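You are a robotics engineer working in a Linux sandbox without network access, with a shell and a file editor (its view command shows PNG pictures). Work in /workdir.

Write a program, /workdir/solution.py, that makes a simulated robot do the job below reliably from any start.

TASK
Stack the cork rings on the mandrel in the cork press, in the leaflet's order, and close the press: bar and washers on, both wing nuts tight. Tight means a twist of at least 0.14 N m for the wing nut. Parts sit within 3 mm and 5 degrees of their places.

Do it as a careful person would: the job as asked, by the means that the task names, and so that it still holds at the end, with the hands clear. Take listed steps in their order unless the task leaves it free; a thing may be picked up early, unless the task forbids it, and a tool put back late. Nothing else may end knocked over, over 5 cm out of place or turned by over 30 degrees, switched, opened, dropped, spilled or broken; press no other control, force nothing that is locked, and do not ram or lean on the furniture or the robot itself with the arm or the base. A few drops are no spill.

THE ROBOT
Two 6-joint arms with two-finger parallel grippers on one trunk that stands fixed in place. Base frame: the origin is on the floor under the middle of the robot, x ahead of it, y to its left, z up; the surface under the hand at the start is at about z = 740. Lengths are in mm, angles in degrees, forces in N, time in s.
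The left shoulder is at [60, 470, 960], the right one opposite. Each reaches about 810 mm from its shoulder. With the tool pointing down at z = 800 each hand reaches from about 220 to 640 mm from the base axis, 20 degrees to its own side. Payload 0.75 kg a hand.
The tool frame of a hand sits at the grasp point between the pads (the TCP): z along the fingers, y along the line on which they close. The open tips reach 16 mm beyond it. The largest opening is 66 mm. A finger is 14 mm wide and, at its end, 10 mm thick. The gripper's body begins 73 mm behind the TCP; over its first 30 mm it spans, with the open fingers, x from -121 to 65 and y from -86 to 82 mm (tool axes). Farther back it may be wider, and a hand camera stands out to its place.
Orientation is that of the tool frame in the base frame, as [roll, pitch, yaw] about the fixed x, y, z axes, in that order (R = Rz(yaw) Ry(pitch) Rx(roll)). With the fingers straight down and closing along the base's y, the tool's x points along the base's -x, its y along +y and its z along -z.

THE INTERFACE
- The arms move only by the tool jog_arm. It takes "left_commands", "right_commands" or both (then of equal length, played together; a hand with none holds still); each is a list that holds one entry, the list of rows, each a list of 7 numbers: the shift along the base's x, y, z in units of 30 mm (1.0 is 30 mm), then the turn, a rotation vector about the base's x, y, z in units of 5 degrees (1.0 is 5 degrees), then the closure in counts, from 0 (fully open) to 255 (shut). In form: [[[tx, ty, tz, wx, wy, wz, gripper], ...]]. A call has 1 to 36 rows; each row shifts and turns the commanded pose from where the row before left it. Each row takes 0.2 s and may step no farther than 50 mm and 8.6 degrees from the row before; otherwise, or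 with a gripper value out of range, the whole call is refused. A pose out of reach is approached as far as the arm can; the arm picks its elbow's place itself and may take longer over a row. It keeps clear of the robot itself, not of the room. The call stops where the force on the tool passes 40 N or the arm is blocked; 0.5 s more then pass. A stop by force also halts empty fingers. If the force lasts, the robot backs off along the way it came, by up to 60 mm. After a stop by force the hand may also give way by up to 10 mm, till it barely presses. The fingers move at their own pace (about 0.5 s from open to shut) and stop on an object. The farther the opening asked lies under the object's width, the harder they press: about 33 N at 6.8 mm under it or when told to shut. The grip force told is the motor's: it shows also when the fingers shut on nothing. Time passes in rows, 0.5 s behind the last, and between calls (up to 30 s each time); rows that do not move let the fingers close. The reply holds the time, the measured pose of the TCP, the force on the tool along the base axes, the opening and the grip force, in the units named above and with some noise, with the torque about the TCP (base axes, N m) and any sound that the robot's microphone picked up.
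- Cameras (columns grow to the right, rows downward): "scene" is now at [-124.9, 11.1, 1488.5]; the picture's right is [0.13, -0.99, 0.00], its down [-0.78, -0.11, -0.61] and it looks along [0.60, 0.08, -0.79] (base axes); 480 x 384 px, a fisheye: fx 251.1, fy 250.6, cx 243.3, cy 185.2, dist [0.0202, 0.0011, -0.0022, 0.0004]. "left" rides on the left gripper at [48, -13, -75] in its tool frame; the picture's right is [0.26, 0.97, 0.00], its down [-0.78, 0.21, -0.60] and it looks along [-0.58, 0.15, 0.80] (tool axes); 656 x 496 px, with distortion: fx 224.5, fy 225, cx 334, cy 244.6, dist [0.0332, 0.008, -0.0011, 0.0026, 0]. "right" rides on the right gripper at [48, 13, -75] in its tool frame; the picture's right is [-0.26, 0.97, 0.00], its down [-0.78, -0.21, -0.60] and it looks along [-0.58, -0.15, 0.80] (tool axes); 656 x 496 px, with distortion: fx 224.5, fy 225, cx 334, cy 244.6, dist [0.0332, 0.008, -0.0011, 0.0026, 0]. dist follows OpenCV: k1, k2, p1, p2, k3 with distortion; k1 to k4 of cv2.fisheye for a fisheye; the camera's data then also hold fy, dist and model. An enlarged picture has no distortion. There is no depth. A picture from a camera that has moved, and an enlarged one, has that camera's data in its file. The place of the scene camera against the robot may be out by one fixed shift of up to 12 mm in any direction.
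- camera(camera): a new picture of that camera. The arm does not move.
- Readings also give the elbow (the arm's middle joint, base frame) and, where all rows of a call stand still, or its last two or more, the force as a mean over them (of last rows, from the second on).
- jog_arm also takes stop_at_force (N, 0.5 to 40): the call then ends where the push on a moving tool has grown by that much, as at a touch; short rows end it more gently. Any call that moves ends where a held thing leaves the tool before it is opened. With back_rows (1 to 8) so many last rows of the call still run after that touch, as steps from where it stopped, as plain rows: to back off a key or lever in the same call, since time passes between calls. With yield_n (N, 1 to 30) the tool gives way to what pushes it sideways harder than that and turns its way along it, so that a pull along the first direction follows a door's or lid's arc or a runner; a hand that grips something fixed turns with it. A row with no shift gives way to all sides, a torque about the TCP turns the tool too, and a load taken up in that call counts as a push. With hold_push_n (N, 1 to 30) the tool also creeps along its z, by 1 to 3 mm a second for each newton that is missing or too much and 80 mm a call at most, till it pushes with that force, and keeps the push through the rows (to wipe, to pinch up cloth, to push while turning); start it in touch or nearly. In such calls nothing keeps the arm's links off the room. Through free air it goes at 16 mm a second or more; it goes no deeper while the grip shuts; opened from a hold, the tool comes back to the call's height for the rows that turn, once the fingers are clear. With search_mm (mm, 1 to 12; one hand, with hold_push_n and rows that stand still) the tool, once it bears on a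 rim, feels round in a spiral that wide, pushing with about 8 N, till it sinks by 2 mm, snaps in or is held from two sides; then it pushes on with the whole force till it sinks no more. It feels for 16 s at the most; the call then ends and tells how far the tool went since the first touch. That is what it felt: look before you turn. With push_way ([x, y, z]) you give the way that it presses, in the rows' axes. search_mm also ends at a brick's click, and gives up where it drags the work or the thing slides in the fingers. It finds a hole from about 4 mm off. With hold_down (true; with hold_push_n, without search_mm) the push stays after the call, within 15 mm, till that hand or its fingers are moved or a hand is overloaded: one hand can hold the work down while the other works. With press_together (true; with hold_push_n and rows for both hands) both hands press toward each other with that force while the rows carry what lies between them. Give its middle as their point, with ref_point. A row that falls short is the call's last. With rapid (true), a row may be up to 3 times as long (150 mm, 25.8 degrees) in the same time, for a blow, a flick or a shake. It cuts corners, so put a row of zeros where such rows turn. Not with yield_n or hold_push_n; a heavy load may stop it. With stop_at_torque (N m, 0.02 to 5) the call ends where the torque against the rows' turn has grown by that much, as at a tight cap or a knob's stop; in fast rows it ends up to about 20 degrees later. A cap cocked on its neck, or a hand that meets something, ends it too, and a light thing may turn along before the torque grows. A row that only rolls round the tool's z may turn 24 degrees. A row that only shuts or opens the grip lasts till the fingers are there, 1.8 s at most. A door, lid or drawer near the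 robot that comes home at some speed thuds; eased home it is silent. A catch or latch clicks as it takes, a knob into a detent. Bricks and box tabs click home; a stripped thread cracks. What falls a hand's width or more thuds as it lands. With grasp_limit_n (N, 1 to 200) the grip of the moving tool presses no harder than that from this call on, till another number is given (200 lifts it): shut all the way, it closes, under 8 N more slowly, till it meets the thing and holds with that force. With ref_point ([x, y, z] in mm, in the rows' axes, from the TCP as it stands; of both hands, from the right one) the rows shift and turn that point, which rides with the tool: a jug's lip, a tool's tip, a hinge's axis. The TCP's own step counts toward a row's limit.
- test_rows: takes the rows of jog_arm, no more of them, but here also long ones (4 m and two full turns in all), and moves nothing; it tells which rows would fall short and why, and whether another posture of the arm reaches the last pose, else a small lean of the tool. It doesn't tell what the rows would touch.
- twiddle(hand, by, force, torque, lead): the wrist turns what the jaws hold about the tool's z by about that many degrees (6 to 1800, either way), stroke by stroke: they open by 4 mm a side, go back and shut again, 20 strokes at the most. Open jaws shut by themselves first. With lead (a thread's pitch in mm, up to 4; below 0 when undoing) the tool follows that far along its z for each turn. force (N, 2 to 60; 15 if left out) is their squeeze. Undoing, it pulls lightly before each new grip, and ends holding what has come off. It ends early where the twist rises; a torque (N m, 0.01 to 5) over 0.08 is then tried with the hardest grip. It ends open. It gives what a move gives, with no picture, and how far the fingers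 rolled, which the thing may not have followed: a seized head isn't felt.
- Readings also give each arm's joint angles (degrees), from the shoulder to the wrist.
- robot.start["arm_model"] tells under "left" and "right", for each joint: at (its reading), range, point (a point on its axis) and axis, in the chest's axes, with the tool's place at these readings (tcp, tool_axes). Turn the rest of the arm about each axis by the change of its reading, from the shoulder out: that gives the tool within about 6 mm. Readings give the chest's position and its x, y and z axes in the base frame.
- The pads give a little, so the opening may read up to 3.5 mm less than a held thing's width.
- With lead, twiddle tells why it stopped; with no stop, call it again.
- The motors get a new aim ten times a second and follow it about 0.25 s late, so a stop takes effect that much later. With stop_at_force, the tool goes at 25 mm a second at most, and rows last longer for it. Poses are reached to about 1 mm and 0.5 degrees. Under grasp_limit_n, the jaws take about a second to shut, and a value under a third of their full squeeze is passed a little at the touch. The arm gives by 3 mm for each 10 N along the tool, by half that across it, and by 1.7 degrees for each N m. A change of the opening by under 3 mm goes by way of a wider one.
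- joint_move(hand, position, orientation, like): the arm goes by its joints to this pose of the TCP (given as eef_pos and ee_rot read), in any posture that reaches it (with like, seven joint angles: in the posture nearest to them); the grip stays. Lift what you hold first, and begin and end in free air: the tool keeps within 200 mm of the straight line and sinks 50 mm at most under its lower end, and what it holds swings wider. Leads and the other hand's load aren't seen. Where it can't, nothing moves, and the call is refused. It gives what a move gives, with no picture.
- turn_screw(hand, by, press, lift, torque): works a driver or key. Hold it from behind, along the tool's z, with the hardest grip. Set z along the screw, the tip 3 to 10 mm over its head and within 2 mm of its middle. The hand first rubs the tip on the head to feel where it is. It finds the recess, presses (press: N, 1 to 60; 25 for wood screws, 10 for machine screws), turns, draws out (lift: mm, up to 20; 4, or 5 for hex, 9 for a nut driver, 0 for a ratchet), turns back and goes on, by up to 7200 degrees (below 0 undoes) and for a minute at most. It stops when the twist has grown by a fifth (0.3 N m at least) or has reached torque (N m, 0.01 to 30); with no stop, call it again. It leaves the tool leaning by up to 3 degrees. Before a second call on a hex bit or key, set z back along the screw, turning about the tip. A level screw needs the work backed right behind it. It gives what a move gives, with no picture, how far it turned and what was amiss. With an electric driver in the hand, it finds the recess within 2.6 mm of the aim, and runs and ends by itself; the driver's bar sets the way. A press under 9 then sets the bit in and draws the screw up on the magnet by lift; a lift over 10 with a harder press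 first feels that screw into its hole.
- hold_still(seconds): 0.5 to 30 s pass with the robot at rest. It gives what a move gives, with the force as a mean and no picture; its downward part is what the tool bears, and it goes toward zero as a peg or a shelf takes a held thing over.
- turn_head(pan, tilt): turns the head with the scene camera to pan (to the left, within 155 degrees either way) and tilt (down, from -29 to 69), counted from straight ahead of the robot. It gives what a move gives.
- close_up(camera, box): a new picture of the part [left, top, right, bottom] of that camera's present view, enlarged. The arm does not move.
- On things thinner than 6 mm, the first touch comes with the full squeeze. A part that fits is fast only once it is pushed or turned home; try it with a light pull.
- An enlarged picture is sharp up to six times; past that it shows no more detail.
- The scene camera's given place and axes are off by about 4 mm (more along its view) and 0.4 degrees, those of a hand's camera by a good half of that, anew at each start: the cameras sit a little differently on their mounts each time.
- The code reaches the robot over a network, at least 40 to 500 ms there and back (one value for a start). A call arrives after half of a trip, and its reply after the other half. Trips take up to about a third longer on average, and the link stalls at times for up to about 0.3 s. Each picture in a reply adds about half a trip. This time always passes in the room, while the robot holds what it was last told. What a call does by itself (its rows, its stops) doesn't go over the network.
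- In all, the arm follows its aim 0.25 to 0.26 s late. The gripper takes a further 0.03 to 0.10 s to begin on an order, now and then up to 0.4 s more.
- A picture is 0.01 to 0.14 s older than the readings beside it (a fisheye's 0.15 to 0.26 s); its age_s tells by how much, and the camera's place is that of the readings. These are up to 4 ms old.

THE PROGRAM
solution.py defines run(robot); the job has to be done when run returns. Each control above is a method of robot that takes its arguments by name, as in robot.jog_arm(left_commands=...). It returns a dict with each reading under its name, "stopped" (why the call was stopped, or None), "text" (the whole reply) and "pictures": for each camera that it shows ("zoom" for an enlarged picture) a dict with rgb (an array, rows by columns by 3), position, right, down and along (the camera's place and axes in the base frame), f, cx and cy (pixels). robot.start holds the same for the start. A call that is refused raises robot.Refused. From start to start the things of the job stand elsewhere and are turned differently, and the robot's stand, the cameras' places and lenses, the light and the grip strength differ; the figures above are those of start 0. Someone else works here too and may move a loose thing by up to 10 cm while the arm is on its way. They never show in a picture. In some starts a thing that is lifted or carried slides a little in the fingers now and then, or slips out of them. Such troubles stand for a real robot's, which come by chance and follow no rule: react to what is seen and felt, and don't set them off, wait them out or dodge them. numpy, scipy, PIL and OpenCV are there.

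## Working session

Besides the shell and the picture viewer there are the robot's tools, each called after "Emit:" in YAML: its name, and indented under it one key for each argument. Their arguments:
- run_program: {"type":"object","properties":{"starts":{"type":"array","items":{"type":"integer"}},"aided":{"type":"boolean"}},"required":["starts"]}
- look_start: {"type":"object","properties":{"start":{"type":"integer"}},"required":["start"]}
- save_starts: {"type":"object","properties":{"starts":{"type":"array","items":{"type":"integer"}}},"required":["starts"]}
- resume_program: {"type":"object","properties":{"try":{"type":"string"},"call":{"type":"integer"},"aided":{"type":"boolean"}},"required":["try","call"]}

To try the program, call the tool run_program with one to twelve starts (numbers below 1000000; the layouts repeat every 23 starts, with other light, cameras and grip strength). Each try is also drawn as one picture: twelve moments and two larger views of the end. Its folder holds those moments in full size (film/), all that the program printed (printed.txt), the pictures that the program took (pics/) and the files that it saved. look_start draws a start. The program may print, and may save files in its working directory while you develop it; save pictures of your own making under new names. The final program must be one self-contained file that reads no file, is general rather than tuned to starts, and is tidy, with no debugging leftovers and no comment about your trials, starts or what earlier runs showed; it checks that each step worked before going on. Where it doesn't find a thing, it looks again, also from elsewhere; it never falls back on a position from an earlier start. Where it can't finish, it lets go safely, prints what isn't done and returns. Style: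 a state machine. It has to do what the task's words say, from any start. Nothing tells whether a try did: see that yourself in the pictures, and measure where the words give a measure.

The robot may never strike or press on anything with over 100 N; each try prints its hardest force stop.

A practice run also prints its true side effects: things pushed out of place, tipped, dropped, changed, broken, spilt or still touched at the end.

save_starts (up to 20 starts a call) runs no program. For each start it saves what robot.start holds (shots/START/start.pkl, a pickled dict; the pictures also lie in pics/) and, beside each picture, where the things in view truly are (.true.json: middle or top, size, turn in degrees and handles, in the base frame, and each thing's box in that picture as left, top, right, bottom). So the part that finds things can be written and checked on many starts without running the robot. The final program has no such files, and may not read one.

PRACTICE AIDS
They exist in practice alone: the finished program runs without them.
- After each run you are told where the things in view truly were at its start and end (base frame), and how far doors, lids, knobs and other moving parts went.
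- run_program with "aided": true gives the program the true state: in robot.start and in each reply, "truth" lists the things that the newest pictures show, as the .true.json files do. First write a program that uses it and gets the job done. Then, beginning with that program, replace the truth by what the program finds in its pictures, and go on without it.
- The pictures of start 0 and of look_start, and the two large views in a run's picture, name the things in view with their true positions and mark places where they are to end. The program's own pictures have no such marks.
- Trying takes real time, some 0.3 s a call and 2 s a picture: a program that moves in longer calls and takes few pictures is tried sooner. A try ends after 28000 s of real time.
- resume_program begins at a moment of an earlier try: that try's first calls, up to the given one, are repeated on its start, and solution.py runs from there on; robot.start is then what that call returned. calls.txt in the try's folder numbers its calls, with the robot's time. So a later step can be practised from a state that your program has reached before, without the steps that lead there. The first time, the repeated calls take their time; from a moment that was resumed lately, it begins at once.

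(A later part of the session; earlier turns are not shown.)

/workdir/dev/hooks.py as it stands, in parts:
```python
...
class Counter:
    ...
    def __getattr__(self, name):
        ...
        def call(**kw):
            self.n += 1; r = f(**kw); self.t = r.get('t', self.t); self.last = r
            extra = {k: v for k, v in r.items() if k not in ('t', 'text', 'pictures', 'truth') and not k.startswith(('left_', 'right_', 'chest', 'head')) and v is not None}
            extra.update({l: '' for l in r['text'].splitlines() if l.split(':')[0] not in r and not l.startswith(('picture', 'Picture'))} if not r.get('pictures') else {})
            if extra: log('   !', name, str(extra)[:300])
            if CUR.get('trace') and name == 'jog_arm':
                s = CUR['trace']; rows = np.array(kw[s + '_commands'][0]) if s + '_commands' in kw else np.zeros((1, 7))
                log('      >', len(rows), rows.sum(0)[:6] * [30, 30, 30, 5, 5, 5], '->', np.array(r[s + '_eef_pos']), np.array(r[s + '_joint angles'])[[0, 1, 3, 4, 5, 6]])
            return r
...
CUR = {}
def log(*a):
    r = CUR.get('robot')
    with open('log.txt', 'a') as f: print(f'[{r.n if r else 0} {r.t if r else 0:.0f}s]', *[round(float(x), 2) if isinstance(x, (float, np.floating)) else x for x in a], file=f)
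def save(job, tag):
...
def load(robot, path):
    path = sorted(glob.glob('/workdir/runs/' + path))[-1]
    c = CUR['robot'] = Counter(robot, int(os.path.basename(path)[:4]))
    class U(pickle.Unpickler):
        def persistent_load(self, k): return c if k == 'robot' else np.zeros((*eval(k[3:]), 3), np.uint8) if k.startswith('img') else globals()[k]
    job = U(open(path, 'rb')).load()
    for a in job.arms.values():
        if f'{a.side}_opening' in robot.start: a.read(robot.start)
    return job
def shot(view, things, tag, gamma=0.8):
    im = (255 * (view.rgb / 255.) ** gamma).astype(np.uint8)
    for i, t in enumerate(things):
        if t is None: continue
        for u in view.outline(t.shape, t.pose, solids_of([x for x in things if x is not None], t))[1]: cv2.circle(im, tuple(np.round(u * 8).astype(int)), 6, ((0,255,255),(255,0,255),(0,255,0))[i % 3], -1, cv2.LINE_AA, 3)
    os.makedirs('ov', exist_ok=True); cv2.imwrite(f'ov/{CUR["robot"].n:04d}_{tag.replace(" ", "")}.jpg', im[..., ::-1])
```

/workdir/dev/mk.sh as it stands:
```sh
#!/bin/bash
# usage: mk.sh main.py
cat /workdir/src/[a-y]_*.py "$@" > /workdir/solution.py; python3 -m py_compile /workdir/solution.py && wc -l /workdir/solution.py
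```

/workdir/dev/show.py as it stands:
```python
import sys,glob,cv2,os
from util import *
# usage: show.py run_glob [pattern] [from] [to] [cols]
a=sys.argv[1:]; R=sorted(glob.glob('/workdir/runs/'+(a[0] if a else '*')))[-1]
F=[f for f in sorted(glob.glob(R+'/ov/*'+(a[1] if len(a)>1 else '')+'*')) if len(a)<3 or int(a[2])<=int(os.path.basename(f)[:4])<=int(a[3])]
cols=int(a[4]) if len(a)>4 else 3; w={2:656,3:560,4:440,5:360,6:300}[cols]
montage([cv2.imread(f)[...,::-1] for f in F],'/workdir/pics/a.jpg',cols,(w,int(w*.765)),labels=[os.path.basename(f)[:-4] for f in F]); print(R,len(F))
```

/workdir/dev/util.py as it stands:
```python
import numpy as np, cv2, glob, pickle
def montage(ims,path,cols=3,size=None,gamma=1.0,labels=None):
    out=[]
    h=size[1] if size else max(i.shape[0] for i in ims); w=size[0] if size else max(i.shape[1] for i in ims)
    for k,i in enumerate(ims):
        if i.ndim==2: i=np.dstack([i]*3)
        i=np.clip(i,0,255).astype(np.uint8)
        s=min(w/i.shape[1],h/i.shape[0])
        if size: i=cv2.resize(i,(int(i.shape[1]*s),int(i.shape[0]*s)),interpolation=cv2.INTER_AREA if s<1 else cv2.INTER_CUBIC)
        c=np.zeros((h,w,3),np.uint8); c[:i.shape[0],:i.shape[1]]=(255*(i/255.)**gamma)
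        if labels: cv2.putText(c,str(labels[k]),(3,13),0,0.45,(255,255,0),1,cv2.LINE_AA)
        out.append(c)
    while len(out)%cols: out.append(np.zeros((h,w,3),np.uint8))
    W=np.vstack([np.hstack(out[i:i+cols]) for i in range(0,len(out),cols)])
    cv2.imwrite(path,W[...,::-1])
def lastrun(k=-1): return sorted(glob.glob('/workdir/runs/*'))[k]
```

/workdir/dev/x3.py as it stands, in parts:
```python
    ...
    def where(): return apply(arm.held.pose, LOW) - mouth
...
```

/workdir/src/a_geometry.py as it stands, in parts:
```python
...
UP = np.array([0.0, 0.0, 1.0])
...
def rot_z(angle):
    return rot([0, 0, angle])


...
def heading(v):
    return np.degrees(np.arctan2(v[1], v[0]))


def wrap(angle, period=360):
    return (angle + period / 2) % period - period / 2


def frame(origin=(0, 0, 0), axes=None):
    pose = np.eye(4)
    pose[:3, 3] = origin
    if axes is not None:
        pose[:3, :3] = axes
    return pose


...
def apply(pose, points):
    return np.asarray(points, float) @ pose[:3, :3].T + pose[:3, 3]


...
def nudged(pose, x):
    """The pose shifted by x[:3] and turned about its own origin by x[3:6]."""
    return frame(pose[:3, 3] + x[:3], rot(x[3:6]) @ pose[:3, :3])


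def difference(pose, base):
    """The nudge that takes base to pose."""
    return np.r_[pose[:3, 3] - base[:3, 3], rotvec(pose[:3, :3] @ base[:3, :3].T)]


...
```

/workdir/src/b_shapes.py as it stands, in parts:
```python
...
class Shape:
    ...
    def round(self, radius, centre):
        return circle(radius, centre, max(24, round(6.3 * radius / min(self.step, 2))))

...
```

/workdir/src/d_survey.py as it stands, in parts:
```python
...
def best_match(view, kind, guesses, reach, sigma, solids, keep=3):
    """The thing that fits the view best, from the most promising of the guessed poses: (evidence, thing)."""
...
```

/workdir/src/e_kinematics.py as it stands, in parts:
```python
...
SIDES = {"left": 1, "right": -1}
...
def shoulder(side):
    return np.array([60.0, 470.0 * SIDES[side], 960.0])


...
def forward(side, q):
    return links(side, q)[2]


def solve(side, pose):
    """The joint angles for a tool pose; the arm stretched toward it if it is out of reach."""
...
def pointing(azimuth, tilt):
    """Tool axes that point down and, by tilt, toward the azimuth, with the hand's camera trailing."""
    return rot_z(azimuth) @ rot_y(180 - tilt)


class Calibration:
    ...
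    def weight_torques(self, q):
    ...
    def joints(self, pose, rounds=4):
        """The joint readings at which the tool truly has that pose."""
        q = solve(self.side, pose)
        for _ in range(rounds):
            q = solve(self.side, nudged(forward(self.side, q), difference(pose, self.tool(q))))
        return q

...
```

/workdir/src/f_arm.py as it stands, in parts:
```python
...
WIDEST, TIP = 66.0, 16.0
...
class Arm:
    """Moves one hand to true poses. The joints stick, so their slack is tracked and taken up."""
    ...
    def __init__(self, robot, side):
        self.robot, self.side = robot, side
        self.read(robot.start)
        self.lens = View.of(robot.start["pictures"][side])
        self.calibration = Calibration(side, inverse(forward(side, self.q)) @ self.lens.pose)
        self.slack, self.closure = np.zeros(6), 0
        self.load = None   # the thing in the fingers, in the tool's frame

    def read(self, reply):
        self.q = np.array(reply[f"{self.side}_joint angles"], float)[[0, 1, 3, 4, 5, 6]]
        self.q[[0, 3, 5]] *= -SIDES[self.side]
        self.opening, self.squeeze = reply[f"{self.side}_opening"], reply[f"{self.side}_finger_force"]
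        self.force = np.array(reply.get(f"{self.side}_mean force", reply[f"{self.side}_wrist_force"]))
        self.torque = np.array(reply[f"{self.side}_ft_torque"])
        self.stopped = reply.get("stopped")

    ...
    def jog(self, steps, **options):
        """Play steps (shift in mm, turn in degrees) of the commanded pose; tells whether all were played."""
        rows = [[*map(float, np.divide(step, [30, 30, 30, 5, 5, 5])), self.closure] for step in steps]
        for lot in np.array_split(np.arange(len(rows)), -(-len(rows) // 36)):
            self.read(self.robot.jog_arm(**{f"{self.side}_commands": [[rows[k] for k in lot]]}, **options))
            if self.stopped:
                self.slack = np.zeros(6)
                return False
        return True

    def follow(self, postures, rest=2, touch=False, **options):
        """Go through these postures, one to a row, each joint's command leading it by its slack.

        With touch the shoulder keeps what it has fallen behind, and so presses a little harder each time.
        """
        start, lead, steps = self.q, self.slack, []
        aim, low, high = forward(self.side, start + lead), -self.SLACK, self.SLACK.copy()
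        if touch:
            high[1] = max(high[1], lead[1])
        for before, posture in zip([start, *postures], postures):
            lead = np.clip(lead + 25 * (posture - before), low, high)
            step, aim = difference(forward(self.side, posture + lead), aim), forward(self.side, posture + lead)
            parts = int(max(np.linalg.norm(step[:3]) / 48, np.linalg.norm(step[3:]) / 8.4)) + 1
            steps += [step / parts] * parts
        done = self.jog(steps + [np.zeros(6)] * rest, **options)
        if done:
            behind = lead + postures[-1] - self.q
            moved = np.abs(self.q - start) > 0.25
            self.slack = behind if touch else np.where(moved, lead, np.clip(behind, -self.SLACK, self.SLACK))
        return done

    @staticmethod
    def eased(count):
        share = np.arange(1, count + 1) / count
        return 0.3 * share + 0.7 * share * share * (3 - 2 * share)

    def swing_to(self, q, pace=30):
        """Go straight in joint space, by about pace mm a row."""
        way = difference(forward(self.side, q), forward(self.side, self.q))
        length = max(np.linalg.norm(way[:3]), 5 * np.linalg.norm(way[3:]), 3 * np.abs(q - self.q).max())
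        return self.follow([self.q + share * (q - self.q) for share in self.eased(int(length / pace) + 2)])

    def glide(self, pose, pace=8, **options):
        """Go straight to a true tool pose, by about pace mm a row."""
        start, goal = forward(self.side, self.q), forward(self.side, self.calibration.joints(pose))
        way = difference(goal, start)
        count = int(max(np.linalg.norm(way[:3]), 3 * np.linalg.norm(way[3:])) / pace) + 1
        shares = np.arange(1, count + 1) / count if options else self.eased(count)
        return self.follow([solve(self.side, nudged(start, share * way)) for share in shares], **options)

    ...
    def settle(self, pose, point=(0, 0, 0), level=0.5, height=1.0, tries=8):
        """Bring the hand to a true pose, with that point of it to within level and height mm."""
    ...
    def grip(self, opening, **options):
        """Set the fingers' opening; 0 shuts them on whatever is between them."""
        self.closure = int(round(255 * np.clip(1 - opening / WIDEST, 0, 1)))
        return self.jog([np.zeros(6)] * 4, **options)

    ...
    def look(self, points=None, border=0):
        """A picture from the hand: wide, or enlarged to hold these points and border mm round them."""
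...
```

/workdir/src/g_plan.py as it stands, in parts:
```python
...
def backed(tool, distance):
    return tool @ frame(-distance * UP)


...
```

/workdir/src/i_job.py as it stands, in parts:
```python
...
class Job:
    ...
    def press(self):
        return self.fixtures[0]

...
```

```bash
cd /workdir; cat $(ls -d runs/* | tail -1)/log.txt | cut -c1-220
```

```text
[68 160s]    ! jog_arm {"right joints allow a turn about the tool's z of": [180.0, -160.0]}
[68 160s] pull 0 5.81 -6.48
[69 162s]    ! jog_arm {"right joints allow a turn about the tool's z of": [180.0, -160.0]}
[70 164s]    ! jog_arm {"right joints allow a turn about the tool's z of": [180.0, -160.0]}
[70 164s] down [2.22 0.52 5.67] 2.33
[71 166s]    ! jog_arm {"right joints allow a turn about the tool's z of": [170.0, -170.0]}
[71 166s] turned [-1.44 -0.82 -0.91] -0.05
[72 167s]    ! jog_arm {"right joints allow a turn about the tool's z of": [170.0, -170.0]}
[72 167s] pull 1 5.91 -0.99
[73 169s]    ! jog_arm {"right joints allow a turn about the tool's z of": [170.0, -170.0]}
[74 171s]    ! jog_arm {"right joints allow a turn about the tool's z of": [170.0, -170.0]}
[74 171s] down [ 0.22 -0.36 -1.08] -1.62
[75 173s]    ! jog_arm {"right joints allow a turn about the tool's z of": [150.0, -190.0]}
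[75 173s] turned [ 0.34 -0.2  -1.42] 0.35
[76 174s]    ! jog_arm {"right joints allow a turn about the tool's z of": [160.0, -190.0]}
[76 174s] pull 2 -1.45 -5.19
[77 176s]    ! jog_arm {"right joints allow a turn about the tool's z of": [160.0, -190.0]}
[77 176s]       > 4 [0. 0. 0. 0. 0. 0.] -> [424.7 -33.5 944.5] [50.8 38.5 54.6 -1.9 76.7 15.7]
[78 176s]    ! close_up {'3.62 times; it has an f, cx and cy of its own': ''}
[78 176s] released nut 0.74 [ -0.84 -58.51 190.72] tilt 0.06 yaw 36.41
[78 176s] stance [49.83 38.23 54.18  1.03 78.51 14.58]
[79 179s]    ! jog_arm {"right joints allow a turn about the tool's z of": [160.0, -190.0]}
[79 179s]       > 5 [-4.19 -1.12 21.07 -0.03 -0.04  0.46] -> [421.6 -33.1 965.3] [51.  37.6 52.4 -1.9 79.7 15.7]
[80 180s]    ! jog_arm {"right joints allow a turn about the tool's z of": [160.0, -190.0]}
[80 180s]       > 4 [-1.05 -5.83  3.79  0.79  2.87 -0.14] -> [420.2 -38.6 972.6] [49.9 37.4 51.3  0.8 81.9 14.7]
[81 182s]    ! jog_arm {"right joints allow a turn about the tool's z of": [160.0, -190.0]}
[81 182s]       > 7 [ -0.22  -0.17 -46.06  -1.97   1.94  -0.02] -> [420.4 -38.  949.6] [49.8 37.8 54.5  1.  78.5 14.7]
[82 184s]    ! jog_arm {"right joints allow a turn about the tool's z of": [160.0, -190.0]}
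[82 184s]       > 3 [-1.29  2.3  -2.38  0.04 -0.03  0.33] -> [420.9 -37.1 948. ] [49.9 38.1 54.6  1.  78.3 14.6]
[83 185s]    ! jog_arm {"right joints allow a turn about the tool's z of": [160.0, -190.0]}
[83 185s]       > 3 [ 2.52 -0.6  19.68  1.69 -1.41 -0.22] -> [421.2 -35.9 947.8] [49.8 38.1 54.7  1.  77.7 14.6]
[84 187s]    ! jog_arm {"right joints allow a turn about the tool's z of": [160.0, -190.0]}
[84 187s]       > 3 [-3.07  0.07  1.14 -0.3   0.28  0.25] -> [420.  -37.5 945.3] [49.8 38.  55.1  1.1 77.8 14.4]
[85 188s]    ! jog_arm {"right joints allow a turn about the tool's z of": [160.0, -190.0]}
[85 188s]       > 3 [ 1.31  0.98  2.82  0.47 -0.55 -0.18] -> [419.7 -37.7 945.8] [49.8 38.  55.1  1.1 77.9 14.4]
[86 189s]    ! jog_arm {"right joints allow a turn about the tool's z of": [160.0, -190.0]}
[86 189s]       > 3 [ 0.64  0.83  2.73  0.42 -0.37 -0.11] -> [420.3 -38.  950.1] [49.8 37.7 55.   1.  77.6 14.4]
[86 189s] settle True
[87 191s]    ! jog_arm {"right joints allow a turn about the tool's z of": [160.0, -190.0]}
[87 191s]       > 4 [0. 0. 0. 0. 0. 0.] -> [420.1 -37.8 950.6] [49.9 37.6 55.   1.  77.6 14.4]
[88 193s]    ! jog_arm {"right joints allow a turn about the tool's z of": [50.0, -290.0]}
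[88 193s]       > 5 [  0.     0.     0.    10.6   15.22 -98.88] -> [421.4 -36.  970.7] [ 50.7  38.   50.4  -1.4  82.4 115.9]
[88 193s] stroke True [ 50.7  38.   50.4  -1.4  82.4 115.9] tip [ 0.51 -0.71 24.94] F [-10.2 -11.7  -4. ] Tz 0.03 20.3
[89 195s]    ! jog_arm {"right joints allow a turn about the tool's z of": [50.0, -290.0]}
[89 195s]       > 4 [0. 0. 0. 0. 0. 0.] -> [420.1 -36.1 970.6] [ 50.7  38.6  49.4  -1.4  83.2 116.3]
[90 197s]    ! jog_arm {"right joints allow a turn about the tool's z of": [260.0, -90.0]}
[90 197s]       > 9 [  0.     0.     0.   -25.03 -22.81 198.43] -> [419.6 -36.6 971. ] [ 50.7  39.3  48.   -1.5  84.8 -84. ]
[90 197s] back True [ 50.7  39.3  48.   -1.5  84.8 -84. ] tip [ 0.2  -1.29 24.72] F [-6.1 -8.9 -1.6] Tz 0.01
[91 197s]    ! close_up {'4.51 times; it has an f, cx and cy of its own': ''}
[91 197s] stroke nut 0.72 [  0.11 -58.96 190.99] tilt 0.61 yaw 17.03
[92 200s]    ! jog_arm {"right joints allow a turn about the tool's z of": [260.0, -90.0]}
[92 200s]       > 6 [-2.07 -1.04 27.58  0.18 -0.29  0.33] -> [418.  -37.4 996.7] [ 50.9  39.3  43.   -1.5  89.5 -85.1]
[92 200s] {} 8 [ 0.05 -0.95 -0.4  -0.1   0.13 -0.13]
[93 205s]    ! jog_arm {"right joints allow a turn about the tool's z of": [80.0, -270.0]}
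[93 205s]       > 23 [   0.      0.      0.     19.84   16.95 -178.1 ] -> [418.6 -34.7 990.6] [51.  43.2 36.8 -1.4 94.5 94.2]
[94 211s]    ! jog_arm {"right joints allow a turn about the tool's z of": [260.0, -90.0]}
[94 211s]       > 23 [  0.     0.     0.   -19.84 -16.95 178.1 ] -> [420.1 -33.8 978.9] [ 51.1  41.8  41.8  -1.6  90.1 -84.8]
[94 211s] {} 23 [ 0.05 -0.95 -0.4  -0.1   0.13 -0.13]
[95 213s]    ! jog_arm {"right joints allow a turn about the tool's z of": [80.0, -270.0]}
[95 213s]       > 8 [   0.      0.      0.     16.31   12.21 -178.84] -> [419.2 -34.8 996.8] [ 51.2  52.1  18.4  -2.  107.3  94.3]
[96 216s]    ! jog_arm {"right joints allow a turn about the tool's z of": [260.0, -90.0]}
[96 216s]       > 8 [  0.     0.     0.   -16.31 -12.21 178.84] -> [417.8 -35.3 978.6] [ 51.1  41.6  42.1  -1.6  90.  -84.6]
[96 216s] {'stop_at_torque': 0.15} 8 [ 0.05 -0.95 -0.4  -0.1   0.13 -0.13]
[97 221s]    ! jog_arm {"right joints allow a turn about the tool's z of": [80.0, -270.0]}
[97 221s]       > 23 [   0.      0.      0.     16.31   12.21 -178.84] -> [417.4 -34.2 999.2] [ 51.1  51.1  20.1  -1.7 106.4  94.1]
[98 226s]    ! jog_arm {"right joints allow a turn about the tool's z of": [260.0, -90.0]}
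[98 226s]       > 23 [  0.     0.     0.   -16.31 -12.21 178.84] -> [418.2 -34.2 979.7] [ 51.1  41.6  42.1  -1.6  90.  -84.8]
[98 226s] {'stop_at_torque': 0.15} 23 [ 0.05 -0.95 -0.4  -0.1   0.13 -0.13]
[99 229s]    ! jog_arm {"right joints allow a turn about the tool's z of": [80.0, -270.0]}
[99 229s]       > 8 [   0.      0.      0.     16.31   12.21 -178.84] -> [417.7 -35.3 998.7] [ 51.1  50.6  21.3  -1.7 105.8  94. ]
[100 231s]    ! jog_arm {"right joints allow a turn about the tool's z of": [260.0, -90.0]}
[100 231s]       > 8 [  0.     0.     0.   -16.31 -12.21 178.84] -> [418.1 -33.5 979.1] [ 51.1  41.6  42.2  -1.7  89.8 -84.4]
[101 232s]    ! jog_arm {"right joints allow a turn about the tool's z of": [260.0, -90.0]}
[101 232s]       > 2 [0. 0. 0. 0. 0. 0.] -> [418.  -33.6 979.4] [ 51.1  41.5  42.3  -1.6  89.8 -84.8]
[102 234s]    ! jog_arm {"right joints allow a turn about the tool's z of": [260.0, -90.0]}
[102 234s]       > 2 [0. 0. 0. 0. 0. 0.] -> [418.  -33.7 979.5] [ 51.1  41.4  42.3  -1.6  89.7 -84.8]
```

```bash
cd /workdir; sed -i "s/if k not in ('t', 'text', 'pictures', 'truth') and not k.startswith(('left_', 'right_', 'chest', 'head'))/if k not in ('t', 'text', 'pictures', 'truth') and not k.startswith(('left', 'right', 'chest', 'head')) and 'times;' not in k/" dev/hooks.py; cat > dev/x8.py <<'EOF'
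class A2(Arm):
    def jog(self, steps, **o):
        for s in steps: self.aim = nudged(self.aim, s)
        return Arm.jog(self, steps, **o)
def run(robot):
    robot = CUR['robot'] = Counter(robot); D = []
    try:
      for side in ('right', 'left'):
        arm = A2(robot, side); s = SIDES[side]
        arm.aim = frame(forward(side, arm.q)[:3, 3], pointing(0, 0))
        def show(tag): log(tag, 'q', arm.q, 'lead', solve(side, arm.aim) - arm.q, 'slack', arm.slack, 'z', forward(side, arm.q)[2, 3]); D.append((side, tag, arm.q, arm.aim, arm.slack, arm.force, arm.torque))
        def roll(a, **o):
            n = int(abs(a) / 23) + 1
            return arm.jog([np.r_[0, 0, 0, arm.aim[:3, 2] * a / n]] * n, **o)
        def test():
            for a in (90, -180, 90): roll(a); show('  roll')
        show('start'); test()
        for place, tilt in (([300, 300, 1060], 0), ([430, 60, 1020], 15), ([520, 60, 1010], 32)):
            place = np.array(place) * [1, s, 1]
            q = solve(side, frame(place, pointing(heading(place - shoulder(side)), tilt)))
            arm.swing_to(q); show('moved'); test()
            for d in (1, -1):
                arm.follow([arm.q + d * np.array([1, 1, 1, 1, 1, 1]) * k for k in (.5, 1)]); show('  all%+d' % d)
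        if side == 'right':
            roll(60, stop_at_torque=0.02); show('torque stop'); log(arm.stopped); arm.jog([np.zeros(6)] * 3); show('still')
            arm.aim = forward(side, arm.q); test()
            pose = frame([430, -60, 1020], pointing(50, 15))
            arm.read(robot.joint_move(hand=side, position=[430, -60, 1020], orientation=[float(a) for a in Rotation.from_matrix(pose[:3, :3]).as_euler('xyz', degrees=True)])); arm.aim = pose; show('joint_move'); test()
            arm.swing_to(solve(side, frame([230, -440, 1090], pointing(0, 0)))); show('parked')
    except Exception: log(traceback.format_exc())
    pickle.dump(D, open('lead.pkl', 'wb'))
EOF
dev/mk.sh dev/hooks.py dev/x8.py
```

```text
1793 /workdir/solution.py
```

Emit:
run_program:
  starts: [1]

```text
start 1: the program ran to its end; ended at 104 s after 52 calls; force stops 0; side effects: none; picture: runs/026_start1/film.png
truly, at the start (base frame, mm): burl cork ring middle [591.0, 445.0, 746.0], turned -141.0 degrees; burl cork ring middle [327.0, 75.0, 746.0], turned 105.0 degrees; trim cork ring middle [318.0, 133.0, 743.0], turned -108.0 degrees; plain cork ring middle [270.0, 236.0, 746.0], turned -123.0 degrees; plain cork ring middle [461.0, 520.0, 746.0], turned 109.0 degrees; plain cork ring middle [340.0, 275.0, 757.0], turned -125.0 degrees; trim cork ring middle [514.0, 100.0, 743.0], turned 40.0 degrees; plain cork ring middle [424.0, 126.0, 750.0], turned -13.0 degrees; plain cork ring middle [552.0, 176.0, 746.0], turned 104.0 degrees; plain cork ring middle [319.0, 469.0, 746.0], turned -150.0 degrees; trim cork ring middle [569.0, 304.0, 743.0], turned -55.0 degrees; burl cork ring middle [474.0, 390.0, 758.0], turned 86.0 degrees; steel mandrel middle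 [460.0, -324.0, 836.0], turned 97.0 degrees; press bar middle [504.0, -145.0, 752.0], turned 47.0 degrees; wide washer middle [385.0, -373.0, 746.0], turned -90.0 degrees; wide washer middle [333.0, -96.0, 741.0], turned 90.0 degrees
truly, at the end (base frame, mm): burl cork ring middle [591.0, 445.0, 746.0], turned -141.0 degrees; burl cork ring middle [327.0, 75.0, 746.0], turned 105.0 degrees; trim cork ring middle [318.0, 133.0, 743.0], turned -108.0 degrees; plain cork ring middle [270.0, 236.0, 746.0], turned -123.0 degrees; plain cork ring middle [461.0, 520.0, 746.0], turned 109.0 degrees; plain cork ring middle [340.0, 275.0, 757.0], turned -125.0 degrees; trim cork ring middle [514.0, 100.0, 743.0], turned 40.0 degrees; plain cork ring middle [424.0, 126.0, 750.0], turned -13.0 degrees; plain cork ring middle [552.0, 176.0, 746.0], turned 104.0 degrees; plain cork ring middle [319.0, 469.0, 746.0], turned -150.0 degrees; trim cork ring middle [569.0, 304.0, 743.0], turned -55.0 degrees; burl cork ring middle [474.0, 390.0, 758.0], turned 86.0 degrees; steel mandrel middle [460.0, -324.0, 836.0], turned 97.0 degrees; press bar middle [504.0, -145.0, 752.0], turned 47.0 degrees; wide washer middle [385.0, -373.0, 746.0], turned -90.0 degrees; wide washer middle [333.0, -96.0, 741.0], turned 90.0 degrees
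```

```bash
cd /workdir; cat $(ls -d runs/* | tail -1)/log.txt | cut -c1-200
```

```text
[0 0s] start q [ 63.1  33.7  44.9   0.1 102.2  63. ] lead [ 0.04 -0.9   1.56 -0.1  -1.45  0.14] slack [0. 0. 0. 0. 0. 0.] z 1036.16
[1 2s]   roll q [ 63.3  33.7  44.4  -0.7 103.1 152.3] lead [-0.16 -0.9   2.06  0.7  -2.35  0.84] slack [0. 0. 0. 0. 0. 0.] z 1038.76
[2 4s]   roll q [ 63.   33.7  44.5   0.6 103.  -26.3] lead [ 0.14 -0.9   1.96 -0.6  -2.25 -0.56] slack [0. 0. 0. 0. 0. 0.] z 1038.25
[3 6s]   roll q [ 63.   33.8  45.1   0.3 102.   62.6] lead [ 0.14 -1.    1.36 -0.3  -1.25  0.54] slack [0. 0. 0. 0. 0. 0.] z 1034.25
[4 9s] moved q [ 34.1 -12.4 102.1   1.1  90.5  -0.7] lead [ 0.63 -1.38  1.92 -0.52 -2.09  0.56] slack [-0.12 -0.95  0.4  -0.1  -0.13 -0.13] z 1067.7
[5 11s]   roll q [ 34.7 -12.7 102.4   0.4  90.2  89.3] lead [ 0.03 -1.08  1.62  0.18 -1.79  0.56] slack [-0.12 -0.95  0.4  -0.1  -0.13 -0.13] z 1067.63
[6 13s]   roll q [ 34.4 -12.7 102.4   0.8  91.  -89.6] lead [ 0.33 -1.08  1.62 -0.22 -2.59 -0.54] slack [-0.12 -0.95  0.4  -0.1  -0.13 -0.13] z 1067.66
[7 15s]   roll q [ 34.4 -12.8 102.3   1.   90.7  -1.4] lead [ 0.33 -0.98  1.72 -0.42 -2.29  1.26] slack [-0.12 -0.95  0.4  -0.1  -0.13 -0.13] z 1068.69
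[8 16s]   all+1 q [ 35.5 -11.3 103.2   2.3  91.5   0.2] lead [ 0.45  0.51  1.68 -0.5  -1.78  0.86] slack [0.12 0.95 0.4  0.1  0.13 0.13] z 1056.72
[9 18s]   all-1 q [ 34.1 -12.7 102.3   1.4  90.7  -0.6] lead [ 0.62 -1.07  0.91 -0.82 -2.3   0.44] slack [-0.12 -0.95 -0.4  -0.1  -0.13 -0.13] z 1068.21
[10 21s] moved q [47.9 30.9 55.9 -0.1 78.8 -0.2] lead [ 0.5  -0.12  0.97 -0.82 -1.98  0.69] slack [ 0.12  0.95 -0.4  -0.1  -0.13  0.13] z 1010.16
[11 23s]   roll q [48.3 31.  55.9 -1.1 78.2 89.7] lead [ 0.1  -0.22  0.97  0.18 -1.38  0.79] slack [ 0.12  0.95 -0.4  -0.1  -0.13  0.13] z 1009.75
[12 25s]   roll q [ 48.2  31.5  54.9  -0.6  79.8 -89.2] lead [ 0.2  -0.72  1.97 -0.32 -2.98 -0.31] slack [ 0.12  0.95 -0.4  -0.1  -0.13  0.13] z 1009.59
[13 27s]   roll q [48.2 31.6 55.2 -0.3 78.8 -0.5] lead [ 0.2  -0.82  1.67 -0.62 -1.98  0.99] slack [ 0.12  0.95 -0.4  -0.1  -0.13  0.13] z 1007.64
[14 29s]   all+1 q [49.1 31.7 57.6  0.7 79.3  0.9] lead [ 0.31  0.05  1.06 -0.44 -1.18  0.59] slack [0.12 0.95 0.4  0.1  0.13 0.13] z 991.87
[15 30s]   all-1 q [48.  31.5 55.4 -0.2 78.9 -0.2] lead [ 0.16 -2.56  1.4  -0.72 -2.07  0.42] slack [-0.12 -0.95 -0.4  -0.1  -0.13 -0.13] z 1007.3
[16 32s] moved q [41.8 31.6 59.7  0.  57.1  0.2] lead [ 0.07  0.1   0.89 -0.73 -1.91  0.77] slack [-0.12  0.95  0.4   0.1  -0.13  0.13] z 1007.42
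[17 34s]   roll q [41.8 31.6 60.2 -0.9 56.1 90.1] lead [ 0.07  0.1   0.39  0.17 -0.91  0.87] slack [-0.12  0.95  0.4   0.1  -0.13  0.13] z 1005.74
[18 36s]   roll q [ 41.8  32.1  58.9  -0.2  58.2 -88.9] lead [ 0.07 -0.4   1.69 -0.53 -3.01 -0.13] slack [-0.12  0.95  0.4   0.1  -0.13  0.13] z 1005.72
[19 38s]   roll q [41.7 32.2 59.4  0.2 57.  -0.3] lead [ 0.17 -0.5   1.19 -0.93 -1.81  1.27] slack [-0.12  0.95  0.4   0.1  -0.13  0.13] z 1003.3
[20 40s]   all+1 q [42.8 32.2 61.2  0.7 57.5  1.4] lead [ 0.33  0.39  0.49 -0.47 -1.05  0.61] slack [0.12 0.95 0.4  0.1  0.13 0.13] z 989.85
[21 41s]   all-1 q [41.9 31.9 59.9 -0.2 56.7  0.3] lead [-0.02 -2.06 -0.16 -0.74 -1.5   0.42] slack [-0.12 -0.95 -0.4  -0.1  -0.13 -0.13] z 1003.53
[22 43s] torque stop q [41.8 31.7 59.4 -0.9 56.1 60.4] lead [ 0.08 -1.86  0.34 -0.04 -0.9   0.32] slack [-0.12 -0.95 -0.4  -0.1  -0.13 -0.13] z 1010.35
[22 43s] None
[23 45s] still q [41.9 31.7 59.4 -1.  56.1 60.5] lead [-0.02 -1.86  0.34  0.06 -0.9   0.22] slack [-0.12 -0.95 -0.4  -0.1  -0.13 -0.13] z 1010.36
[24 46s]   roll q [ 42.9  31.9  54.6  -5.   61.8 153.2] lead [-1.  -0.2  4.8  4.  -5.7 -2.7] slack [-0.12 -0.95 -0.4  -0.1  -0.13 -0.13] z 1032.3
[25 49s]   roll q [ 40.8  31.8  55.    3.1  61.7 -31.7] lead [ 1.1 -0.1  4.4 -4.1 -5.6  2.2] slack [-0.12 -0.95 -0.4  -0.1  -0.13 -0.13] z 1030.32
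[26 50s]   roll q [41.7 31.9 58.6 -0.4 56.7 59.6] lead [ 0.2 -0.2  0.8 -0.6 -0.6  0.9] slack [-0.12 -0.95 -0.4  -0.1  -0.13 -0.13] z 1012.75
[27 52s] joint_move q [47.6 31.9 56.3  0.6 79.4 -2.1] lead [ 0.12 -1.92 -0.63 -0.   -0.03 -0.21] slack [-0.12 -0.95 -0.4  -0.1  -0.13 -0.13] z 997.62
[28 54s]   roll q [47.6 31.9 56.1  0.7 79.6 86.9] lead [ 0.12 -1.92 -0.43 -0.1  -0.23  0.79] slack [-0.12 -0.95 -0.4  -0.1  -0.13 -0.13] z 998.67
[29 56s]   roll q [ 47.6  31.9  56.    0.7  79.6 -91.9] lead [ 0.12 -1.92 -0.33 -0.1  -0.23 -0.41] slack [-0.12 -0.95 -0.4  -0.1  -0.13 -0.13] z 999.26
[30 58s]   roll q [47.7 31.8 56.   0.6 79.4 -3. ] lead [ 0.02 -1.82 -0.33 -0.   -0.03  0.69] slack [-0.12 -0.95 -0.4  -0.1  -0.13 -0.13] z 1000.38
[31 62s] parked q [ 10.5 -35.6 114.2  -0.1 100.7  11.1] lead [-0.4  -0.93  0.43 -0.04  0.06 -0.06] slack [-0.12 -0.95  0.4  -0.1   0.13  0.13] z 1098.21
[31 62s] start q [-24.5  10.6  80.5   0.2  89.5 -24.6] lead [ 0.1  -0.42  0.57 -0.2  -0.75  0.2 ] slack [0. 0. 0. 0. 0. 0.] z 1038.48
[32 64s]   roll q [-24.4  10.7  80.3  -0.4  89.7  65. ] lead [-0.   -0.52  0.77  0.4  -0.95  0.6 ] slack [0. 0. 0. 0. 0. 0.] z 1038.81
[33 66s]   roll q [ -24.6   10.7   80.2    0.5   90.3 -113.9] lead [ 0.2  -0.52  0.87 -0.5  -1.55 -0.5 ] slack [0. 0. 0. 0. 0. 0.] z 1039.37
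[34 69s]   roll q [-24.6  10.7  79.6   0.2  90.8 -24.7] lead [ 0.2  -0.52  1.47 -0.2  -2.05  0.3 ] slack [0. 0. 0. 0. 0. 0.] z 1042.49
[35 71s] moved q [-34.7 -12.4 102.6  -0.7  89.3   0.4] lead [-0.1  -1.26  2.44 -0.06 -2.27  0.49] slack [-0.12 -0.95  0.4  -0.1  -0.13  0.13] z 1065.06
[36 73s]   roll q [-34.5 -12.4 102.7  -1.3  89.7  90.8] lead [-0.3  -1.26  2.34  0.54 -2.67  0.09] slack [-0.12 -0.95  0.4  -0.1  -0.13  0.13] z 1064.57
[37 76s]   roll q [-35.  -12.5 102.7  -0.2  89.6 -88.9] lead [ 0.2  -1.16  2.34 -0.56 -2.57 -0.21] slack [-0.12 -0.95  0.4  -0.1  -0.13  0.13] z 1065.03
[38 77s]   roll q [-34.8 -12.5 102.7  -0.7  89.6   0.3] lead [ 0.   -1.16  2.34 -0.06 -2.57  0.59] slack [-0.12 -0.95  0.4  -0.1  -0.13  0.13] z 1065.05
[39 79s]   all+1 q [-33.4 -11.5 103.8   0.2  90.2   2.1] lead [-0.16  0.86  2.09  0.24 -1.88 -0.24] slack [0.12 0.95 0.4  0.1  0.13 0.13] z 1054.3
[40 80s]   all-1 q [-34.6 -12.2 102.4  -0.7  89.5   0.8] lead [-0.22 -1.46  1.83 -0.02 -2.46 -0.2 ] slack [-0.12 -0.95 -0.4  -0.1  -0.13 -0.13] z 1065.08
[41 84s] moved q [-47.8  29.8  57.9  -0.   77.9  -0. ] lead [-0.33  0.34  0.52  0.2  -1.65 -0.22] slack [-0.12  0.95 -0.4   0.1  -0.13 -0.13] z 1009.35
[42 85s]   roll q [-47.8  30.5  56.4  -0.6  79.2  89.9] lead [-0.33 -0.36  2.02  0.8  -2.95 -0.12] slack [-0.12  0.95 -0.4   0.1  -0.13 -0.13] z 1010.65
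[43 88s]   roll q [-48.2  30.6  56.5   0.8  78.8 -90. ] lead [ 0.07 -0.46  1.92 -0.6  -2.55 -0.22] slack [-0.12  0.95 -0.4   0.1  -0.13 -0.13] z 1009.42
[44 89s]   roll q [-48.1  30.6  56.7  -0.   78.1  -0.6] lead [-0.03 -0.46  1.72  0.2  -1.85  0.38] slack [-0.12  0.95 -0.4   0.1  -0.13 -0.13] z 1008.79
[45 91s]   all+1 q [-46.9  30.7  58.6   0.7  78.9   1.3] lead [ 0.02  0.45  1.57  0.49 -1.36 -0.25] slack [0.12 0.95 0.4  0.1  0.13 0.13] z 995.75
[46 92s]   all-1 q [-48.   30.5  57.6   0.1  78.1  -0. ] lead [-0.12 -2.28  0.85 -0.08 -1.86 -0.21] slack [-0.12 -0.95 -0.4  -0.1  -0.13 -0.13] z 1004.28
[47 95s] moved q [-41.8  31.1  59.4  -0.2  56.7  -0.2] lead [ 0.2   0.86  0.71  0.13 -1.35 -0.03] slack [ 0.12  0.95  0.4  -0.1  -0.13  0.07] z 1015.64
[48 96s]   roll q [-41.6  32.1  58.5  -0.9  58.1  89.7] lead [-0.   -0.14  1.61  0.83 -2.75  0.07] slack [ 0.12  0.95  0.4  -0.1  -0.13  0.07] z 1008.74
[49 99s]   roll q [-41.8  32.1  58.5   0.9  57.9 -90.6] lead [ 0.2  -0.14  1.61 -0.97 -2.55  0.37] slack [ 0.12  0.95  0.4  -0.1  -0.13  0.07] z 1009.1
[50 100s]   roll q [-41.8  32.1  58.7   0.1  57.1  -1. ] lead [ 0.2  -0.14  1.41 -0.17 -1.75  0.77] slack [ 0.12  0.95  0.4  -0.1  -0.13  0.07] z 1009.13
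[51 102s]   all+1 q [-40.8  32.5  59.7   0.9  58.    0.7] lead [ 0.21  0.39  1.47  0.18 -1.4   0.17] slack [0.12 0.95 0.4  0.1  0.13 0.13] z 996.23
[52 104s]   all-1 q [-41.5  32.4  58.5  -0.3  57.3  -0.1] lead [-0.34 -2.39  0.89  0.2  -1.98 -0.3 ] slack [-0.12 -0.95 -0.4  -0.1  -0.13 -0.13] z 1006.96
```

```bash
cd /workdir
python3 - <<'EOF'
p='src/f_arm.py'; s=open(p).read()
s=s.replace('''        self.slack, self.closure = np.zeros(6), 0
        self.load = None   # the thing in the fingers, in the tool's frame
''','''        self.aim = forward(side, self.q)   # the commanded pose
        self.slack, self.closure = np.zeros(6), 0
        self.load = None                   # the thing in the fingers, in the tool's frame
''')
s=s.replace('''        self.q = np.array(reply[f"{self.side}_joint angles"], float)[[0, 1, 3, 4, 5, 6]]
''','''        self.angles = reply[f"{self.side}_joint angles"]
        self.q = np.array(self.angles, float)[[0, 1, 3, 4, 5, 6]]
''')
s=s.replace('''            if self.stopped:
                self.slack = np.zeros(6)
                return False
        return True
''','''            if self.stopped:
                self.aim, self.slack = forward(self.side, self.q), np.zeros(6)
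                return False
            for k in lot:
                self.aim = nudged(self.aim, steps[k])
        return True

    def anchor(self):
        """In free air, command the aim outright: from then on it is known exactly, until a stop."""
        angles = Rotation.from_matrix(self.aim[:3, :3]).as_euler("xyz", degrees=True)
        self.read(self.robot.joint_move(hand=self.side, position=self.aim[:3, 3].tolist(),
                                        orientation=angles.tolist(), like=list(self.angles)))

    def roll(self, angle, pace=23, **options):
        """Turn the last joint alone, by about pace degrees a row."""
        count = int(abs(angle) / pace) + 1
        return self.jog([np.r_[0, 0, 0, self.aim[:3, 2] * angle / count]] * count, **options)
''')
a=s.index("        start, lead, steps = self.q, self.slack, []"); b=s.index("    @staticmethod\n    def eased")
s=s[:a]+'''        start, lead, aim, steps = self.q, self.slack, self.aim, []
        sag = wrap(solve(self.side, aim) - start - lead)
        low, high = -self.SLACK, self.SLACK.copy()
        if touch:
            high[1] = max(high[1], lead[1])
        for before, posture in zip([start, *postures], postures):
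            lead = np.clip(lead + 25 * (posture - before), low, high)
            last, aim = aim, forward(self.side, posture + sag + lead)
            step = difference(aim, last)
            parts = int(max(np.linalg.norm(step[:3]) / 48, np.linalg.norm(step[3:]) / 8.4)) + 1
            steps += [step / parts] * parts
        done = self.jog(steps + [np.zeros(6)] * rest, **options)
        if done:
            behind = lead + postures[-1] - self.q
            moved = np.abs(self.q - start) > 0.25
            self.slack = behind if touch else np.where(moved, lead, np.clip(behind, -self.SLACK, self.SLACK))
            record(self, start, postures, lead, touch)
        return done

'''+s[b:]
open(p,'w').write(s)
p='dev/hooks.py'; s=open(p).read()
s+='''def record(arm, start, postures, lead, touch):
    with open('leads.txt', 'a') as f: print(CUR['robot'].n, SIDES[arm.side], int(touch), *np.round(np.r_[start, postures[-1], arm.q, lead, wrap(solve(arm.side, arm.aim) - arm.q), arm.calibration.weight_torques(arm.q), arm.bearing], 2), file=f)
'''
s=s.replace("        if f'{a.side}_opening' in robot.start: a.read(robot.start)\n","        if f'{a.side}_opening' in robot.start: a.read(robot.start)\n        if not hasattr(a, 'aim'): a.aim = forward(a.side, a.q + a.slack)\n")
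open(p,'w').write(s)
EOF
cat > dev/x7.py <<'EOF'
def seen(job, arm, pose, tag):
    view = arm.look([pose[:3, 3]], 30)
    g = [pose @ frame(axes=rot_z(a)) for a in range(0, 180, 10)]
    found = best_match(view, 'nut', g, 5, [2, 2, 2, 3, 3, 8], (), 6)[1]
    log(tag, 'nut', found.score, found.place - job.press.place, 'tilt', found.tilt, 'yaw', wrap(heading(found.pose[:3, 0]), 180))
    shot(view, [found], tag); return found
def run(robot):
    job = load(robot, '022_start1/ck/0075*'); robot = job.robot; arm = job.arms['right']
    try:
        arm.grip(48)
        nut = seen(job, arm, job.press.pose @ frame([0, -58, 190.5]), 'start')
        q = arm.q; arm.anchor(); log('anchor', arm.q - q)
        for tilt, strokes in ((8, 4), (22, 6)):
            axes = pointing(heading(nut.place - shoulder(arm.side)), tilt)
            a = wrap(heading(axes.T @ nut.pose[:3, 0]) + 75, 180) - 75
            pose = frame(nut.place + 2.5 * UP, axes @ rot_z(a)) @ frame(-TIP * UP)
            log('stance', arm.calibration.joints(pose))
            if tilt > 8: arm.glide(backed(arm.pose, 20))
            arm.swing_to(arm.calibration.joints(backed(pose, 20)))
            log('settle', arm.settle(pose, [0, 0, TIP], 0.8, 1.2))
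            for k in range(strokes):
                arm.grip(20)
                ok = arm.roll(115 - arm.q[5], stop_at_torque=0.15)
                log('stroke', ok, arm.q, 'tip', apply(arm.pose, [0, 0, TIP]) - nut.place, 'F', arm.force, 'Tz', arm.torque @ arm.pose[:3, 2], arm.opening, 'lag', wrap(solve(arm.side, arm.aim) - arm.q)[5])
                if k == 1: seen(job, arm, nut.pose, 'fork')
                arm.grip(46)
                ok = arm.roll(-85 - arm.q[5], stop_at_torque=0.15)
                log('back', ok, arm.q, 'tip', apply(arm.pose, [0, 0, TIP]) - nut.place, 'F', arm.force, 'Tz', arm.torque @ arm.pose[:3, 2], 'lag', wrap(solve(arm.side, arm.aim) - arm.q)[5])
                nut = seen(job, arm, nut.pose, 'stroke')
        save(job, 'turned')
    except Exception: log(traceback.format_exc())
EOF
dev/mk.sh dev/hooks.py dev/x7.py
```

```text
1814 /workdir/solution.py
```

Emit:
resume_program:
  try: "022_start1"
  call: 75

```text
start 1: the program ran to its end; ended at 296 s after 61 calls; force stops 0; side effects: none; picture: runs/027_start1/film.png
truly, at the start (base frame, mm): burl cork ring middle [591.0, 445.0, 746.0], turned -141.0 degrees; burl cork ring middle [327.0, 75.0, 746.0], turned 105.0 degrees; trim cork ring middle [318.0, 133.0, 743.0], turned -108.0 degrees; plain cork ring middle [270.0, 236.0, 746.0], turned -123.0 degrees; plain cork ring middle [461.0, 520.0, 746.0], turned 109.0 degrees; plain cork ring middle [340.0, 275.0, 757.0], turned -125.0 degrees; trim cork ring middle [514.0, 100.0, 743.0], turned 40.0 degrees; plain cork ring middle [424.0, 126.0, 750.0], turned -13.0 degrees; plain cork ring middle [552.0, 176.0, 746.0], turned 104.0 degrees; plain cork ring middle [319.0, 469.0, 746.0], turned -150.0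 degrees; trim cork ring middle [569.0, 304.0, 743.0], turned -55.0 degrees; burl cork ring middle [474.0, 390.0, 758.0], turned 86.0 degrees; steel mandrel middle [460.0, -324.0, 836.0], turned 97.0 degrees; press bar middle [504.0, -145.0, 752.0], turned 47.0 degrees; wide washer middle [385.0, -373.0, 746.0], turned -90.0 degrees; wide washer middle [333.0, -96.0, 741.0], turned 90.0 degrees
truly, at the end (base frame, mm): burl cork ring middle [591.0, 445.0, 746.0], turned -141.0 degrees; burl cork ring middle [327.0, 75.0, 746.0], turned 105.0 degrees; trim cork ring middle [318.0, 133.0, 743.0], turned -108.0 degrees; plain cork ring middle [270.0, 236.0, 746.0], turned -123.0 degrees; plain cork ring middle [461.0, 520.0, 746.0], turned 109.0 degrees; plain cork ring middle [340.0, 275.0, 757.0], turned -125.0 degrees; trim cork ring middle [514.0, 100.0, 743.0], turned 40.0 degrees; plain cork ring middle [424.0, 126.0, 750.0], turned -13.0 degrees; plain cork ring middle [552.0, 176.0, 746.0], turned 104.0 degrees; plain cork ring middle [319.0, 469.0, 746.0], turned -150.0 degrees; trim cork ring middle [569.0, 304.0, 743.0], turned -55.0 degrees; burl cork ring middle [474.0, 390.0, 758.0], turned 86.0 degrees; steel mandrel middle [460.0, -324.0, 836.0], turned 97.0 degrees; press bar middle [504.0, -145.0, 752.0], turned 47.0 degrees; wide washer middle [333.0, -96.0, 741.0], turned 90.0 degrees; wing nut middle [425.0, -38.0, 928.0], turned 156.0 degrees
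```

```bash
cd /workdir; cat $(ls -d runs/* | tail -1)/log.txt | cut -c1-200; cd dev; python3 show.py '*' '' 0 999 5
```

```text
[77 175s] start nut 0.64 [ -0.77 -57.94 191.  ] tilt 0.75 yaw 1.78
[78 177s] anchor [ 0.   0.1  0.7  0.  -0.4  0. ]
[78 177s] stance [  49.87   38.3    54.06    0.99   78.49 -130.67]
[80 186s] settle True
[82 191s] stroke True [ 49.9  38.   54.2   1.   78.2 114.8] tip [0.38 0.52 4.75] F [ 6.2  7.4 -0.4] Tz -0.08 20.0 lag 0.42
[84 195s] back True [ 49.9  37.9  54.2   0.9  78.3 -84.2] tip [0.23 0.2  5.62] F [-0.1  0.5 -3.3] Tz -0.01 lag -0.88
[85 195s] stroke nut 0.68 [ -0.3  -58.77 190.56] tilt 0.69 yaw -19.8
[87 200s] stroke True [ 49.8  37.8  54.    1.   78.4 114.4] tip [0.75 0.81 8.2 ] F [9.5 9.9 4.2] Tz -0.07 20.0 lag 0.72
[88 200s] fork nut 0.71 [ -0.14 -57.9  190.04] tilt 0.27 yaw -18.24
[90 206s] back True [ 49.9  37.7  54.1   1.   78.6 -84.4] tip [-0.93  0.77  8.44] F [ 1.2  1.5 -1.2] Tz 0.02 lag -0.38
[91 206s] stroke nut 0.68 [ -0.39 -58.66 190.05] tilt 0.8 yaw -19.07
[93 211s] stroke True [ 49.8  37.6  54.1   1.   78.5 114.1] tip [ 0.4   0.17 10.04] F [6.8 7.6 1.3] Tz -0.04 20.3 lag 0.92
[95 215s] back True [ 49.9  37.5  54.4   0.8  78.2 -84.2] tip [-0.02  0.49  9.4 ] F [5.8 7.  0.4] Tz -0.03 lag -0.68
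[96 215s] stroke nut 0.69 [ -0.09 -58.79 189.51] tilt 0.82 yaw -17.74
[98 221s] stroke True [ 49.7  37.4  54.3   0.6  78.4 114.3] tip [ 1.79 -1.54 11.45] F [ 2.1 -0.8  0.5] Tz -0.05 20.2 lag 0.72
[100 225s] back True [ 49.8  37.4  54.1   0.9  78.6 -84.4] tip [-0.02 -0.01 12.43] F [ 2.1  1.4 -0.1] Tz -0.0 lag -0.68
[101 225s] stroke nut 0.66 [ -0.14 -58.84 187.86] tilt 0.76 yaw -1.81
[101 225s] stance [  49.84   27.03   76.59    0.71   53.2  -125.01]
[105 234s] settle True
[107 239s] stroke True [ 49.8  27.2  76.3   1.   53.1 114.1] tip [0.81 1.44 2.86] F [-1.3 -0.7  3.1] Tz 0.02 17.2 lag 0.68
[109 244s] back True [ 49.6  27.4  76.3   1.1  53.3 -84.6] tip [ 1.37 -0.13  0.56] F [-6.8 -7.1 -0.6] Tz -0.01 lag -0.42
[110 244s] stroke nut 0.61 [  0.45 -59.1  187.77] tilt 1.01 yaw -29.53
[112 250s] stroke True [ 49.9  27.5  76.4   1.2  53.  114.3] tip [-1.2   2.5  -0.49] F [-0.9  0.7  1.6] Tz -0.08 19.9 lag 0.58
[113 250s] fork nut 0.6 [ -0.62 -57.98 186.47] tilt 0.29 yaw -20.88
[115 255s] back True [ 49.7  27.5  76.4   0.9  53.3 -83.9] tip [ 0.15 -0.04 -0.97] F [-3.1 -3.4 -0.6] Tz 0.04 lag -0.52
[116 255s] stroke nut 0.63 [  0.08 -58.92 187.48] tilt 0.25 yaw -23.87
[118 260s] stroke True [ 49.8  27.5  76.2   1.1  53.  114.7] tip [0.78 2.22 1.09] F [-1.5 -1.9  0.8] Tz -0.05 20.2 lag 0.28
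[120 265s] back True [ 49.7  27.6  76.4   0.7  53.3 -84.1] tip [ 0.96 -0.66 -1.65] F [-1.6 -1.5  1.4] Tz -0.01 lag -0.82
[121 265s] stroke nut 0.62 [  0.64 -59.58 186.48] tilt 0.09 yaw -26.18
[123 271s] stroke True [ 49.8  27.6  76.2   1.2  53.2 114.3] tip [-0.5   2.5   0.83] F [-1.  -0.4 -0.2] Tz -0.04 20.4 lag 0.78
[125 275s] back True [ 49.7  27.7  76.3   1.1  53.2 -84. ] tip [-0.05  1.38 -0.85] F [1.1 2.6 1.2] Tz -0.01 lag -0.52
[126 275s] stroke nut 0.65 [ -0.09 -59.13 185.87] tilt 0.27 yaw -24.84
[128 281s] stroke True [ 49.8  27.7  76.3   1.4  53.1 114.2] tip [-0.37  2.3  -0.05] F [-2.3 -0.8  0.4] Tz -0.05 20.0 lag 0.88
[130 286s] back True [ 49.7  27.7  76.5   0.8  53.4 -84. ] tip [ 0.32 -0.93 -1.8 ] F [-3.6 -4.8 -1.3] Tz 0.01 lag -0.92
[131 286s] stroke nut 0.62 [ -0.03 -59.19 185.27] tilt 0.28 yaw -24.56
[133 291s] stroke True [ 49.8  27.7  76.2   1.3  53.1 113.8] tip [0.11 2.52 1.19] F [2.9 3.9 2.5] Tz -0.05 20.3 lag 0.98
[135 296s] back True [ 49.7  27.7  76.3   1.   53.1 -84.1] tip [1.08 1.06 0.49] F [ 0.  -0.6  0.8] Tz -0.01 lag -0.32
[136 296s] stroke nut 0.65 [  0.11 -59.04 185.2 ] tilt 0.15 yaw -24.4
[136 296s] == checkpoint turned
/workdir/runs/027_start1 13
```

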